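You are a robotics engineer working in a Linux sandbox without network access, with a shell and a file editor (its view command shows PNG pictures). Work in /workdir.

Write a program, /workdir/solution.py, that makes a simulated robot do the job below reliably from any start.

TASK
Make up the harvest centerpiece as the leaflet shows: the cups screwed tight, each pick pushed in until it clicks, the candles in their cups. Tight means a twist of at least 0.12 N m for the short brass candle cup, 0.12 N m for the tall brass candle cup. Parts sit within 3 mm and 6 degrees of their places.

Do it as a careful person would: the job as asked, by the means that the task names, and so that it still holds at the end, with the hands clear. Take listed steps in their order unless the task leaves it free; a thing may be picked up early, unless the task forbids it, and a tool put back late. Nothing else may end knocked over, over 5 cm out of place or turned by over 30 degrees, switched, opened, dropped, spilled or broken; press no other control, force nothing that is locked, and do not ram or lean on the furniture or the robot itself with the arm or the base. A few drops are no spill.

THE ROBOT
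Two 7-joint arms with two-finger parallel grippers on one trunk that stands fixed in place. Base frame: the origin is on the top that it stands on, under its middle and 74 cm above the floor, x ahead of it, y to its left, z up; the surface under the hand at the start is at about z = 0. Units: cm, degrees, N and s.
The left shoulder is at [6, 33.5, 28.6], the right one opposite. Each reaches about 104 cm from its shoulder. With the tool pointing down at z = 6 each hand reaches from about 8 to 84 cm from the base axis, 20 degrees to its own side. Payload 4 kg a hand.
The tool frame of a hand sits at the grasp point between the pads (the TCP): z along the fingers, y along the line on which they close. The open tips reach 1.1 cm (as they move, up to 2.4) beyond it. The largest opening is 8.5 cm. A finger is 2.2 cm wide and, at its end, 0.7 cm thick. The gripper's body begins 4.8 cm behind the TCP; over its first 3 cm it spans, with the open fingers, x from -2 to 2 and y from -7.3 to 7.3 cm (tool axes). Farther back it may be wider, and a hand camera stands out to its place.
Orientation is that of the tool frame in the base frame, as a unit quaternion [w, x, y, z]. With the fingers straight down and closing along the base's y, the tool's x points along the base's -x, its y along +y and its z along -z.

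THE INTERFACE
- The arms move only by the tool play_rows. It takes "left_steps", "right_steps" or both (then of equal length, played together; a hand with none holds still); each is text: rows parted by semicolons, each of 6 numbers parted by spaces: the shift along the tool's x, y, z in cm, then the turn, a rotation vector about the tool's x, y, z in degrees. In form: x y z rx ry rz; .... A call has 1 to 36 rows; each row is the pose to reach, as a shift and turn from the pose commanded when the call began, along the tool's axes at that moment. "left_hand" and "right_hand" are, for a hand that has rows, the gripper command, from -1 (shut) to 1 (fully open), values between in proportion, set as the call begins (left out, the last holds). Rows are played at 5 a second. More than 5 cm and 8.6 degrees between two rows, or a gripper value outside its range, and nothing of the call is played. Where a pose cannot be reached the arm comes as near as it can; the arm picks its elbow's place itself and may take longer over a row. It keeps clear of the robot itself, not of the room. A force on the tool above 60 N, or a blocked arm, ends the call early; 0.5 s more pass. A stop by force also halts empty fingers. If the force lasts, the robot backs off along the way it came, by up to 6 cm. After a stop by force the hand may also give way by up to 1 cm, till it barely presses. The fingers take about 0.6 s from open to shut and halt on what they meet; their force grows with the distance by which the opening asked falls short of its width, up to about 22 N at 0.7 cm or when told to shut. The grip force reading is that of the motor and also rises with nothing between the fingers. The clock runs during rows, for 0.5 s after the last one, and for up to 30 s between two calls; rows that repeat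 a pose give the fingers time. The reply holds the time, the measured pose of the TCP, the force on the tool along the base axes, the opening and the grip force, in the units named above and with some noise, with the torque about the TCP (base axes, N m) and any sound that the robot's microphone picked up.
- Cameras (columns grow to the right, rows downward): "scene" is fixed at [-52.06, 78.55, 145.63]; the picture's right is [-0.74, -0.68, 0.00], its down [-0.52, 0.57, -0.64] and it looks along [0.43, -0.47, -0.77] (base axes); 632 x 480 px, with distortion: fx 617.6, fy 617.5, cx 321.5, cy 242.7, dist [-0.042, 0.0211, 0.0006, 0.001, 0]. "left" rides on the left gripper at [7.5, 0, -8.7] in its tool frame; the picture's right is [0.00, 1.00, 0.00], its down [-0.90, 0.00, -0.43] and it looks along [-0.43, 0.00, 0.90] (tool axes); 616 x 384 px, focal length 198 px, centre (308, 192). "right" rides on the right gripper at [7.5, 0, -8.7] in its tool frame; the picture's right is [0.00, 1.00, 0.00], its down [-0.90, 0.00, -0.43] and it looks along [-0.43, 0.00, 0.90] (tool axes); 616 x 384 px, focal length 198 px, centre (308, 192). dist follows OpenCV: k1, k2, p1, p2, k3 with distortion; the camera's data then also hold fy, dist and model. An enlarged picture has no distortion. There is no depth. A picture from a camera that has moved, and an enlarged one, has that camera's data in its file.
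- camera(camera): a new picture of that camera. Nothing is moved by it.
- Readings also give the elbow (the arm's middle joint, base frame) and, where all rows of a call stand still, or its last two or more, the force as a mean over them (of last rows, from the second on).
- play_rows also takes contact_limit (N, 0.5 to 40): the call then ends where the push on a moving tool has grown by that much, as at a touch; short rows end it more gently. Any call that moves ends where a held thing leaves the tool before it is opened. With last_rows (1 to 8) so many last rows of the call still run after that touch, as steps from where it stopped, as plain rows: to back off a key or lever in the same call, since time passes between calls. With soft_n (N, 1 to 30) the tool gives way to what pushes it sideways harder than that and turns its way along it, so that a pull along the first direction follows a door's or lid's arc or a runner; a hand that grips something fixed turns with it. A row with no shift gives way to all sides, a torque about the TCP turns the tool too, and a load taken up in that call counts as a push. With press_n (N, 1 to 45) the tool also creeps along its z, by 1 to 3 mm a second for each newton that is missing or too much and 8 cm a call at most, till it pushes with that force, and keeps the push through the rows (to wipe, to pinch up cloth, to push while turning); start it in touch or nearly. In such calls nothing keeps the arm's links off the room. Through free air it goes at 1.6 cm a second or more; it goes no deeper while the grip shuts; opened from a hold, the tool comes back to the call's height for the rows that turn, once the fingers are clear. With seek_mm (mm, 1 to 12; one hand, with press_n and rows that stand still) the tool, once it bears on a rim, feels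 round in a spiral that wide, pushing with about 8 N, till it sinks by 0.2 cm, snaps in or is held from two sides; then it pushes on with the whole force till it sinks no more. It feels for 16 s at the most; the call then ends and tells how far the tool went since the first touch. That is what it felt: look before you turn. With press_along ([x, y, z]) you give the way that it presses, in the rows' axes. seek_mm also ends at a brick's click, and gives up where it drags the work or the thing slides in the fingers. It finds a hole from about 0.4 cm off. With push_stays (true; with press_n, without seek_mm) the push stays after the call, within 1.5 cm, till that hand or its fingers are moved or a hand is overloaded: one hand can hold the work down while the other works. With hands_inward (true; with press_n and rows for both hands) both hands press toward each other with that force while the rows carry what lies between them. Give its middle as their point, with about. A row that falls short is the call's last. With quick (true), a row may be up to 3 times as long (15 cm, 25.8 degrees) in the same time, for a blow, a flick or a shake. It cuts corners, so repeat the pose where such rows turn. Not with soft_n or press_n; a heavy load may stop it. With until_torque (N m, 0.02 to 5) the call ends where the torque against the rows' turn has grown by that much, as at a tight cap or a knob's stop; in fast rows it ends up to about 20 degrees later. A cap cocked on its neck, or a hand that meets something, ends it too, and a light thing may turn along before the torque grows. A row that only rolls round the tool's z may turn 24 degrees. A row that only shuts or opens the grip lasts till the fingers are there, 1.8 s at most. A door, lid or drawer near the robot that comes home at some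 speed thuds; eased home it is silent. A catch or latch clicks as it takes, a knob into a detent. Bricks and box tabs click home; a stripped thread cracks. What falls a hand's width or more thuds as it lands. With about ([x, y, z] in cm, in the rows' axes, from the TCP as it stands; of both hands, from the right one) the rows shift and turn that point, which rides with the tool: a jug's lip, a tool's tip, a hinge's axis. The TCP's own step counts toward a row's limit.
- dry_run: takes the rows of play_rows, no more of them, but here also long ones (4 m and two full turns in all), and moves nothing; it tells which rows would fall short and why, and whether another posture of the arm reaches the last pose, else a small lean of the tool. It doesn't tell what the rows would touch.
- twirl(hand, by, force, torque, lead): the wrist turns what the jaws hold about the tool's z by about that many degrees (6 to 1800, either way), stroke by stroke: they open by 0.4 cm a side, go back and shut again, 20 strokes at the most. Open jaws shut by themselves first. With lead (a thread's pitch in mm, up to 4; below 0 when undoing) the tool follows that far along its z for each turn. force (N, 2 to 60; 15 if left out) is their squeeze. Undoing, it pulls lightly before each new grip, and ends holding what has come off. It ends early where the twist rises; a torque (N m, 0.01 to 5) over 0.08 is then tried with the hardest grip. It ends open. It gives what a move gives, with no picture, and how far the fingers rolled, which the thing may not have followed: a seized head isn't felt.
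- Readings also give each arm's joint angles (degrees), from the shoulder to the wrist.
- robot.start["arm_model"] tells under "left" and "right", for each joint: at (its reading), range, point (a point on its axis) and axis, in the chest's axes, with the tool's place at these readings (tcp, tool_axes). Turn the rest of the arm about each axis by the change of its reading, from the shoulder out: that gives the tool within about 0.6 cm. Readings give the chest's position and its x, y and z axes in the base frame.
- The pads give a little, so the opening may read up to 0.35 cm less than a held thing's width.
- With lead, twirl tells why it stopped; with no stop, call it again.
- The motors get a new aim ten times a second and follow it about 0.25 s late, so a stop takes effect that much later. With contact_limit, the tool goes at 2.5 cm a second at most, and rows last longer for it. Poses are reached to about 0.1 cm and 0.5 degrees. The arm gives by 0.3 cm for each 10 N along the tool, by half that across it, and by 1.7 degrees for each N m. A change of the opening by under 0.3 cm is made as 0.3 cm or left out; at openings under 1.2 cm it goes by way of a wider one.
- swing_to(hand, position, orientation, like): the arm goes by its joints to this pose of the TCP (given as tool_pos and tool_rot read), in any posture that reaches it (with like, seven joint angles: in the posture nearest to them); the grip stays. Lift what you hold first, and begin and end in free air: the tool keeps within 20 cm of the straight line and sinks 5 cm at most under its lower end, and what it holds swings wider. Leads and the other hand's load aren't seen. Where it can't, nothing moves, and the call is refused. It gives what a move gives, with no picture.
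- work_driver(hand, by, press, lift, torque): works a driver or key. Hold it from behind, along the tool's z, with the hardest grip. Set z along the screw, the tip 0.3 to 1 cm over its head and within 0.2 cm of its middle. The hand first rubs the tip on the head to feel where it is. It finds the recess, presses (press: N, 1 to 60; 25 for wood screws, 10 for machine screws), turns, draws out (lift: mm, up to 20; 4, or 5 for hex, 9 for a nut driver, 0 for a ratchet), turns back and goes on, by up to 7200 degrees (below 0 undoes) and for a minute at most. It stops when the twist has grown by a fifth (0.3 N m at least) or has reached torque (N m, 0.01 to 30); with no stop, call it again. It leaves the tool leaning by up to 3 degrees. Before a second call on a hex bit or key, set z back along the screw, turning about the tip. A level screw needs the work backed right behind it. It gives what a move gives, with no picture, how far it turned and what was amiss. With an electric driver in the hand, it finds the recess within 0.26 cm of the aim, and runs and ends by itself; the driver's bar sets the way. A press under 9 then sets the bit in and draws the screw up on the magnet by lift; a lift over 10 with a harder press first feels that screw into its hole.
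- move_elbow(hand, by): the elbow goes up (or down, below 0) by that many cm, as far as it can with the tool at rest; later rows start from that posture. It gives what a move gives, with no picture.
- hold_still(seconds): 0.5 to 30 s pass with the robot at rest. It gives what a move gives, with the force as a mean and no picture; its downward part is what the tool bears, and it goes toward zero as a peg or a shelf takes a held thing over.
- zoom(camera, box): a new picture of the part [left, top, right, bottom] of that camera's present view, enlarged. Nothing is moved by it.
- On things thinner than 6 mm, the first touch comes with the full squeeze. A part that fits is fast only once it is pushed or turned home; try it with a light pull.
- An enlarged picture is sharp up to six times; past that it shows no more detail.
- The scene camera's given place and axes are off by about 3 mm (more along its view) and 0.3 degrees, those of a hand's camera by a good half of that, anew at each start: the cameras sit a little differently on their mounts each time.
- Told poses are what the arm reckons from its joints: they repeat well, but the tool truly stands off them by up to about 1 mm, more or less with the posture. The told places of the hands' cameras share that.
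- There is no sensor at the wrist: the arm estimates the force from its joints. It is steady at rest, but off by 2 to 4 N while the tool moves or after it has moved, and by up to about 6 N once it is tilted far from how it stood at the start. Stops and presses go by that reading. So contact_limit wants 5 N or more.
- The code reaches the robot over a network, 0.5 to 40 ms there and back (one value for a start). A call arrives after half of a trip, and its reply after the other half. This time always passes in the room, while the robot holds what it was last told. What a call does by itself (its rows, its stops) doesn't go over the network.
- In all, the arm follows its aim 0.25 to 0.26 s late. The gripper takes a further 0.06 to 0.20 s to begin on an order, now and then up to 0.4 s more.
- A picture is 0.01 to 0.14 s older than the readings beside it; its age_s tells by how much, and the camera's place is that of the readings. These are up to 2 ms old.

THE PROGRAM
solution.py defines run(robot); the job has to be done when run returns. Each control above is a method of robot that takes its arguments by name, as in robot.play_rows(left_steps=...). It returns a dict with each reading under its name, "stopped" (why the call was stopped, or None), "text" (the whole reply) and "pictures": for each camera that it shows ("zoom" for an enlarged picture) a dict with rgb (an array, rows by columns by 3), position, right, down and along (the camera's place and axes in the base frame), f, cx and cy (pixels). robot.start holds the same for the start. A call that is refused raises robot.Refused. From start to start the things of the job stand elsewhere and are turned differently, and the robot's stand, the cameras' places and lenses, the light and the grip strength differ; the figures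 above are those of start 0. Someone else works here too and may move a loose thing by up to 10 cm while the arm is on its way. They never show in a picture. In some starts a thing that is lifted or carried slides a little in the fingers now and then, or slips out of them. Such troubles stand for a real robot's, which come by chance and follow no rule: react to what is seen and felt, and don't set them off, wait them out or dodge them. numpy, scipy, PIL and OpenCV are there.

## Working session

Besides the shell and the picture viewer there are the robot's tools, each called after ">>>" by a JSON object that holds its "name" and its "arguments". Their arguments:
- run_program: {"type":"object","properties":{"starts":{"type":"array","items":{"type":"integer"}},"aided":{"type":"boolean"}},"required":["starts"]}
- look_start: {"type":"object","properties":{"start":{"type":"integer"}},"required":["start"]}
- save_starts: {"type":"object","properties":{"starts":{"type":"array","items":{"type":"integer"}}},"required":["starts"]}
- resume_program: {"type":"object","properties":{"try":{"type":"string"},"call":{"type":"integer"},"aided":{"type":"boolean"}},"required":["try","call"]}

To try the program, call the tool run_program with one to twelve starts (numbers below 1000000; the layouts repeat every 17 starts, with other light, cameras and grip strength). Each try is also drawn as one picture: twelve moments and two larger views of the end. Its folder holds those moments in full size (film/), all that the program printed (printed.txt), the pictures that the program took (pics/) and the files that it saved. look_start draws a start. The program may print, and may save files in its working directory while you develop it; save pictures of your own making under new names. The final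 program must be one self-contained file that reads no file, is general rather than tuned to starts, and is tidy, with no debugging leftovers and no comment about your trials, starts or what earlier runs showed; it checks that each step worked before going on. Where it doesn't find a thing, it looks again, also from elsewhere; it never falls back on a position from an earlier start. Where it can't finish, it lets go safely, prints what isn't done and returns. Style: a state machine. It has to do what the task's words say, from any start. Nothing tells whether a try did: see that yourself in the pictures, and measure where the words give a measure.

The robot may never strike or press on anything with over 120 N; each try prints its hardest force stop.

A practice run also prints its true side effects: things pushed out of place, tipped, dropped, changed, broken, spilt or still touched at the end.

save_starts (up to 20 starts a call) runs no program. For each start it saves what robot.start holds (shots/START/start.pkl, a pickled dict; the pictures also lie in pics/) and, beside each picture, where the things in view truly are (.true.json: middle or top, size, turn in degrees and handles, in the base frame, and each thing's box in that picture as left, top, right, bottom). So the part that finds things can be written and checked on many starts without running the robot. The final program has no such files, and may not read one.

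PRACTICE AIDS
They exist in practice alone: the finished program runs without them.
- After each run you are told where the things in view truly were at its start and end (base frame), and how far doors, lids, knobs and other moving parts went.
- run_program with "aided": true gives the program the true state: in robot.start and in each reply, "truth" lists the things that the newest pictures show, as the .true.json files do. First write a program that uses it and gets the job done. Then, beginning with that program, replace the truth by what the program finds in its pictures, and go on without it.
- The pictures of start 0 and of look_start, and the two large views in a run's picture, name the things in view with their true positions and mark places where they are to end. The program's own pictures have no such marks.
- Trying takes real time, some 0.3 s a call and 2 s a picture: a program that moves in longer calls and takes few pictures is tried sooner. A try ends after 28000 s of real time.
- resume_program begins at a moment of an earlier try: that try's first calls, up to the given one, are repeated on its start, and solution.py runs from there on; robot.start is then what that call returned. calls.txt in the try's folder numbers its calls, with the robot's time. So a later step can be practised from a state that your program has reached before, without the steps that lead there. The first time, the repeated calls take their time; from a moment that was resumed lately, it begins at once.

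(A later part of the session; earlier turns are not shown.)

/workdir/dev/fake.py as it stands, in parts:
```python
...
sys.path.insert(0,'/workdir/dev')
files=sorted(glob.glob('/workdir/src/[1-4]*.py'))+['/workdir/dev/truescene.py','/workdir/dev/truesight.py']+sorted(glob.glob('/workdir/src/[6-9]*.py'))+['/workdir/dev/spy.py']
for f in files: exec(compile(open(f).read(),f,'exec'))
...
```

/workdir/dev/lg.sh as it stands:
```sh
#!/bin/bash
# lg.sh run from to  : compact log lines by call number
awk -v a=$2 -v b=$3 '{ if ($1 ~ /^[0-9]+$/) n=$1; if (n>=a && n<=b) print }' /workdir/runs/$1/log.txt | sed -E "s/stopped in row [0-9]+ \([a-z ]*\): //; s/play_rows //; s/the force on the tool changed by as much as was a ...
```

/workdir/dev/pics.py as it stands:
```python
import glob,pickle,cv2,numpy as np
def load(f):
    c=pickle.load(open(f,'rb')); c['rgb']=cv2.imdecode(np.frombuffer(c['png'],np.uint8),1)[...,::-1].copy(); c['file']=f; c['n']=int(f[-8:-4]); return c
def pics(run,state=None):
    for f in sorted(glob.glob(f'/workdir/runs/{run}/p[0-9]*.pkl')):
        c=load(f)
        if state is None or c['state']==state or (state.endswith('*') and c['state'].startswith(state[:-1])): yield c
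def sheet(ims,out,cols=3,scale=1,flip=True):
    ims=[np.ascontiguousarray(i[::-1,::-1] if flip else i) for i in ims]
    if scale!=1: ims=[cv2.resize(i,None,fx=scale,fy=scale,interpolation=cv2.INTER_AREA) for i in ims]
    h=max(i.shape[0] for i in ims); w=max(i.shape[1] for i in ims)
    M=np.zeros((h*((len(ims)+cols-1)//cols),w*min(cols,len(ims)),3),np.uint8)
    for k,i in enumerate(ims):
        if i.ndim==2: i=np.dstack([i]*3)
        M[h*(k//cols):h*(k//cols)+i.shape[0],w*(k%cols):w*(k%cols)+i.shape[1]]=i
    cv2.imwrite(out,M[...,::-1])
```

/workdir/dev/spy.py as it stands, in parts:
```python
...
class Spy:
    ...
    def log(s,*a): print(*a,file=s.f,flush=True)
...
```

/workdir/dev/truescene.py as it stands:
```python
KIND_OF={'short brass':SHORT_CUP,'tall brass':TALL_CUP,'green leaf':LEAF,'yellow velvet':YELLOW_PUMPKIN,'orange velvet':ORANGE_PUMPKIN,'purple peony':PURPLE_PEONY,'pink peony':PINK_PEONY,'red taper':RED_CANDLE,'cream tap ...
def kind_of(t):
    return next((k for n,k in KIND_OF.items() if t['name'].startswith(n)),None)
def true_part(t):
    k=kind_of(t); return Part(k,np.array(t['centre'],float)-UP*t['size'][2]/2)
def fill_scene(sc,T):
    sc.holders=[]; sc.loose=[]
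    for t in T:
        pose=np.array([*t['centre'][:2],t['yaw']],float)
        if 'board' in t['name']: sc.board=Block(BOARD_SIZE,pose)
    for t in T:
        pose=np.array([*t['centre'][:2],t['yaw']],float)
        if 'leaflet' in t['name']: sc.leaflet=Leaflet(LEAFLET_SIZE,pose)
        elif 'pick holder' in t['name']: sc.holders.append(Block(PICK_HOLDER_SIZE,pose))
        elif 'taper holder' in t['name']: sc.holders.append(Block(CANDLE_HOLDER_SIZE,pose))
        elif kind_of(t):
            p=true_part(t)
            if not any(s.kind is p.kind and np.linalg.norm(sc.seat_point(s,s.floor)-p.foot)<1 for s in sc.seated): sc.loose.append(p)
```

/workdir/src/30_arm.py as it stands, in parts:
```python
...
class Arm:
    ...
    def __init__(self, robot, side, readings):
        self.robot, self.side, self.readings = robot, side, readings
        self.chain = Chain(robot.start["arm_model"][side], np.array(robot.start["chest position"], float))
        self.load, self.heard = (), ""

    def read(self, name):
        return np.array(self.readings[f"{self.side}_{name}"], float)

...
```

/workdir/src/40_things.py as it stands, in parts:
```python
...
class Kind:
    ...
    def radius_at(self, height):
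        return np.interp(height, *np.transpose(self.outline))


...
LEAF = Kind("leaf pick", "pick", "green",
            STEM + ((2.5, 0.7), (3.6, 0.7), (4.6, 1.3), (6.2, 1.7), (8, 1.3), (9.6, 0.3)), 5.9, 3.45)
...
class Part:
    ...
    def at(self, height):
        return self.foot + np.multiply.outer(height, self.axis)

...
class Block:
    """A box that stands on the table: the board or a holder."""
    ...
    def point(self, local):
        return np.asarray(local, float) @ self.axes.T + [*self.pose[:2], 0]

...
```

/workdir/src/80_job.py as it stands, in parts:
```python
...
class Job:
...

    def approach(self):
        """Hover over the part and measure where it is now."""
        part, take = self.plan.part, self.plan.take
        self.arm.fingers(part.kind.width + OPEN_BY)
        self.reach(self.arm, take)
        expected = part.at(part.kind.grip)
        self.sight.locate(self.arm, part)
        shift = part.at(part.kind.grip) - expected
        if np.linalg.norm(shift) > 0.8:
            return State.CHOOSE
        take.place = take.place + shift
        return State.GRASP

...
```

View /workdir/dev/a.png

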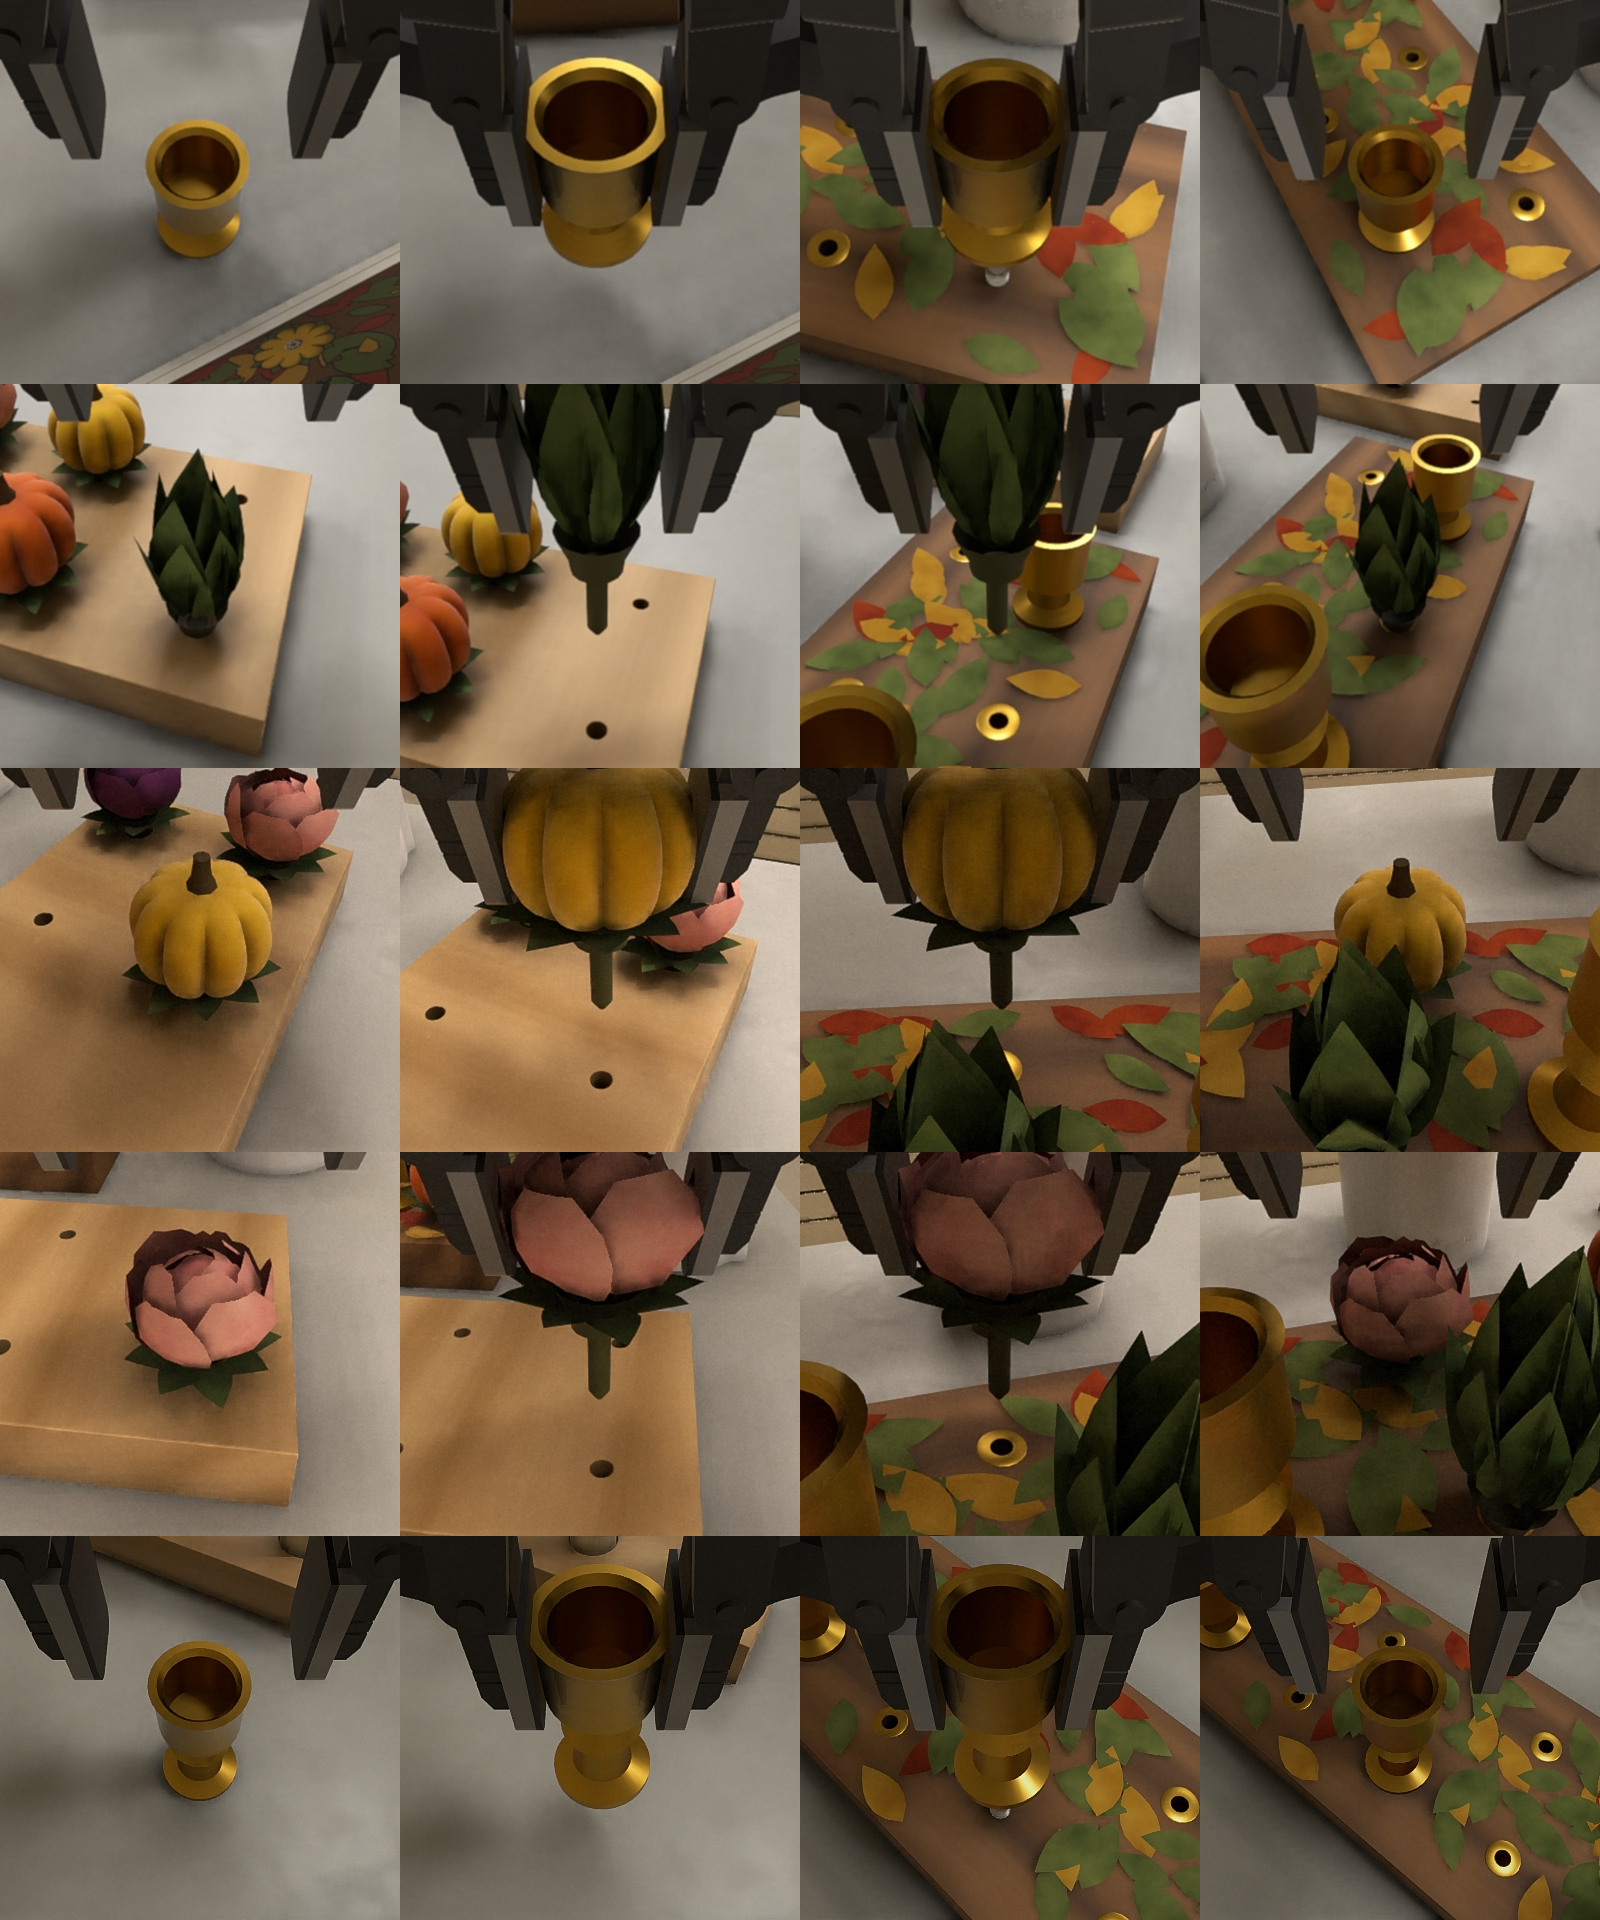

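View /workdir/dev/b.png

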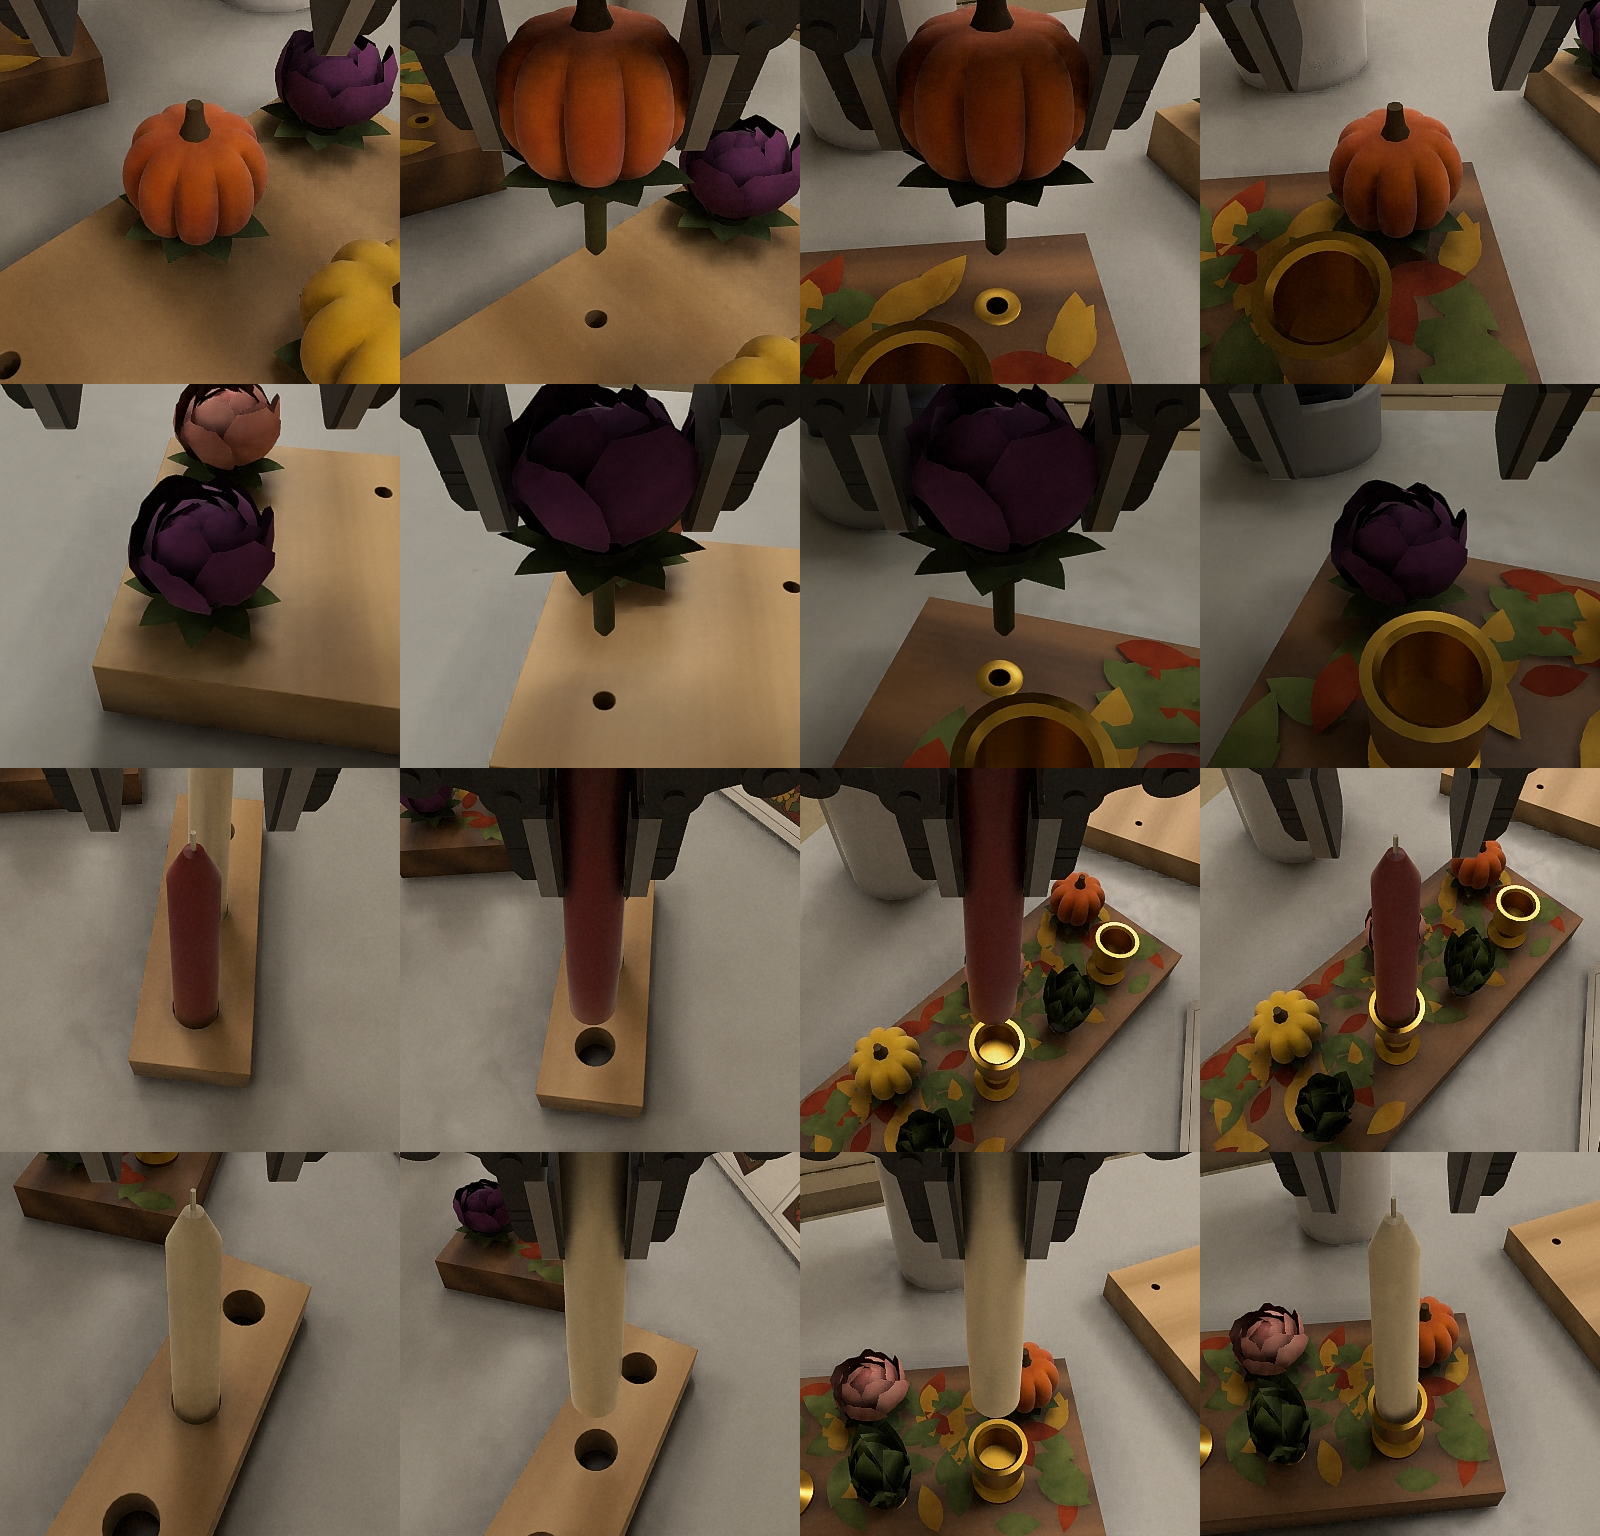

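```bash
cd /workdir
cat > /tmp/col.py <<'EOF'
import sys,glob; sys.path.insert(0,'/workdir/dev')
for f in sorted(glob.glob('/workdir/src/[1-4]*.py'))+['/workdir/dev/truescene.py']: exec(compile(open(f).read(),f,'exec'))
from pics import *
import json
def pj(c,P):
    d=(np.asarray(P)-c['position'])@np.array([c['right'],c['down'],c['along']]).T
    return c['f']*d[...,:2]/d[...,2:]+[c['cx']-.5,c['cy']-.5]
def samp(c,P):
    px=np.round(pj(c,P)).astype(int).reshape(-1,2); ok=(px>=0).all(1)&(px[:,0]<616)&(px[:,1]<384)&(px[:,1]<c['cy']+c['f']*.12)
    return cv2.GaussianBlur(c['rgb'].astype(np.float32),(0,0),.8)[px[ok,1],px[ok,0]]
rng=np.random.default_rng(0); D={}
for run in sorted(glob.glob('/workdir/runs/015_*')):
    run=run.split('/')[-1]; P=[c for c in pics(run) if c['side']!='scene' and c['state'] in('survey','approach')]
    wb={}
    for c in P:
        g=np.c_[rng.uniform(0,45,3000),rng.uniform(-40,60,3000),np.zeros(3000)]; s=samp(c,g)
        t=np.median(np.log(s+4),axis=0) if len(s)>50 else None
        if c['state']=='survey' and c['f']<250:
            wb.setdefault(c['side'],[]).append(np.median(np.c_[np.log((s[:,0]+4)/(s[:,1]+4)),np.log((s[:,1]+4)/(s[:,2]+4))],axis=0))
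    print(run,{k:np.round(v,3).tolist() for k,v in wb.items()})
    for c in P:
        w=np.mean(wb[c['side']],axis=0)
        for t in c['truth']:
            k=kind_of(t)
            if k:
                if c['state']=='approach' and k.name!=c['kind']: continue
                p=true_part(t); h={'cup':rng.uniform(.3,1,60)*k.height,'pick':rng.uniform(4.6,5.6 if k is not LEAF else 7,60),'candle':rng.uniform(5,12,60)}[k.family]
                Q=p.at(h)+rng.normal(size=(60,3))*.3*k.radius_at(h)[:,None]; name=k.colour
            elif 'holder' in t['name']:
                b=Block(t['size'],np.array([*t['centre'][:2],t['yaw']])); Q=b.point(np.c_[rng.uniform(-.45,.45,(60,2))*t['size'][:2],np.full(60,2.7)]); name='wood'
            elif 'board' in t['name']:
                b=Block(t['size'],np.array([*t['centre'][:2],t['yaw']])); Q=b.point(np.c_[rng.uniform(-.45,.45,(100,2))*t['size'][:2],np.full(100,3)]); name='board'
                if c['state']!='survey': continue
            else: continue
            s=samp(c,Q); L=np.log(s+4)
            D.setdefault(name,[]).append(np.c_[L[:,0]-L[:,1]-w[0],L[:,1]-L[:,2]-w[1],s.mean(1)])
im=np.full((900,1000,3),255,np.uint8)
cols=dict(brass=(150,120,0),yellow=(255,220,0),orange=(255,110,0),pink=(255,150,180),purple=(120,0,160),green=(0,140,0),red=(220,0,0),cream=(0,200,220),wood=(0,0,255),board=(90,90,90))
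for k in ['board','wood']+[k for k in cols if k not in('board','wood')]:
    v=np.concatenate(D[k]); print(k,len(v),np.percentile(v,[15,50,85],axis=0).T.round(2).tolist())
    for a,b,_ in v[rng.permutation(len(v))[:1200]]: cv2.circle(im,(int(300+a*450),int(620-b*270)),1,cols[k],-1)
for a in np.arange(-.5,1.6,.25): cv2.putText(im,'%.2f'%a,(int(285+a*450),895),0,.4,(0,0,0)); cv2.line(im,(int(300+a*450),0),(int(300+a*450),880),(220,220,220))
for b in np.arange(-1,2.3,.25): cv2.putText(im,'%.2f'%b,(0,int(624-b*270)),0,.4,(0,0,0)); cv2.line(im,(35,int(620-b*270)),(1000,int(620-b*270)),(220,220,220))
cv2.imwrite('/workdir/dev/a.png',im[...,::-1])
EOF
python3 /tmp/col.py
```

```text
015_start1 {'left': [[0.07999999821186066, 0.12700000405311584], [0.07599999755620956, 0.125]], 'right': [[0.054999999701976776, 0.11800000071525574], [0.05299999937415123, 0.11900000274181366]]}
015_start10 {'left': [[0.07000000029802322, 0.07900000363588333], [0.07000000029802322, 0.07900000363588333]], 'right': [[0.03500000014901161, 0.12300000339746475], [0.035999998450279236, 0.12600000202655792]]}
015_start13 {'left': [[0.09200000017881393, 0.12800000607967377], [0.09200000017881393, 0.1289999932050705]], 'right': [[0.03999999910593033, 0.07999999821186066], [0.035999998450279236, 0.07699999958276749]]}
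015_start5 {'left': [[0.09399999678134918, 0.1420000046491623], [0.09099999815225601, 0.14000000059604645], [0.09200000017881393, 0.14100000262260437], [0.09099999815225601, 0.14100000262260437]], 'right': [[0.0560000017285347, 0.125], [0.061000000685453415, 0.13300000131130219], [0.0560000017285347, 0.12600000202655792], [0.05700000002980232, 0.1289999932050705]]}
board 2850 [[0.03, 0.26, 0.33], [0.25, 0.43, 0.72], [60.48, 76.14, 95.14]]
wood 3847 [[0.12, 0.2, 0.31], [0.17, 0.28, 0.43], [48.55, 100.3, 131.44]]
brass 4979 [[0.21, 0.3, 0.6], [0.67, 1.14, 1.59], [24.16, 50.57, 80.77]]
yellow 1133 [[0.22, 0.24, 0.31], [1.03, 1.22, 1.5], [65.69, 109.57, 129.05]]
orange 1238 [[0.67, 0.73, 0.78], [0.66, 0.83, 1.02], [54.78, 81.66, 95.94]]
pink 959 [[0.39, 0.46, 0.51], [0.02, 0.04, 0.11], [58.07, 90.75, 117.59]]
purple 1180 [[0.56, 0.62, 0.72], [-0.63, -0.59, -0.54], [23.97, 37.37, 49.68]]
green 2852 [[-0.21, -0.16, -0.11], [0.48, 0.66, 0.84], [8.24, 20.21, 38.34]]
red 1327 [[0.6, 0.79, 0.91], [0.04, 0.08, 0.14], [36.62, 46.48, 57.95]]
cream 2875 [[0.06, 0.09, 0.13], [0.14, 0.19, 0.26], [96.77, 115.05, 144.74]]
```

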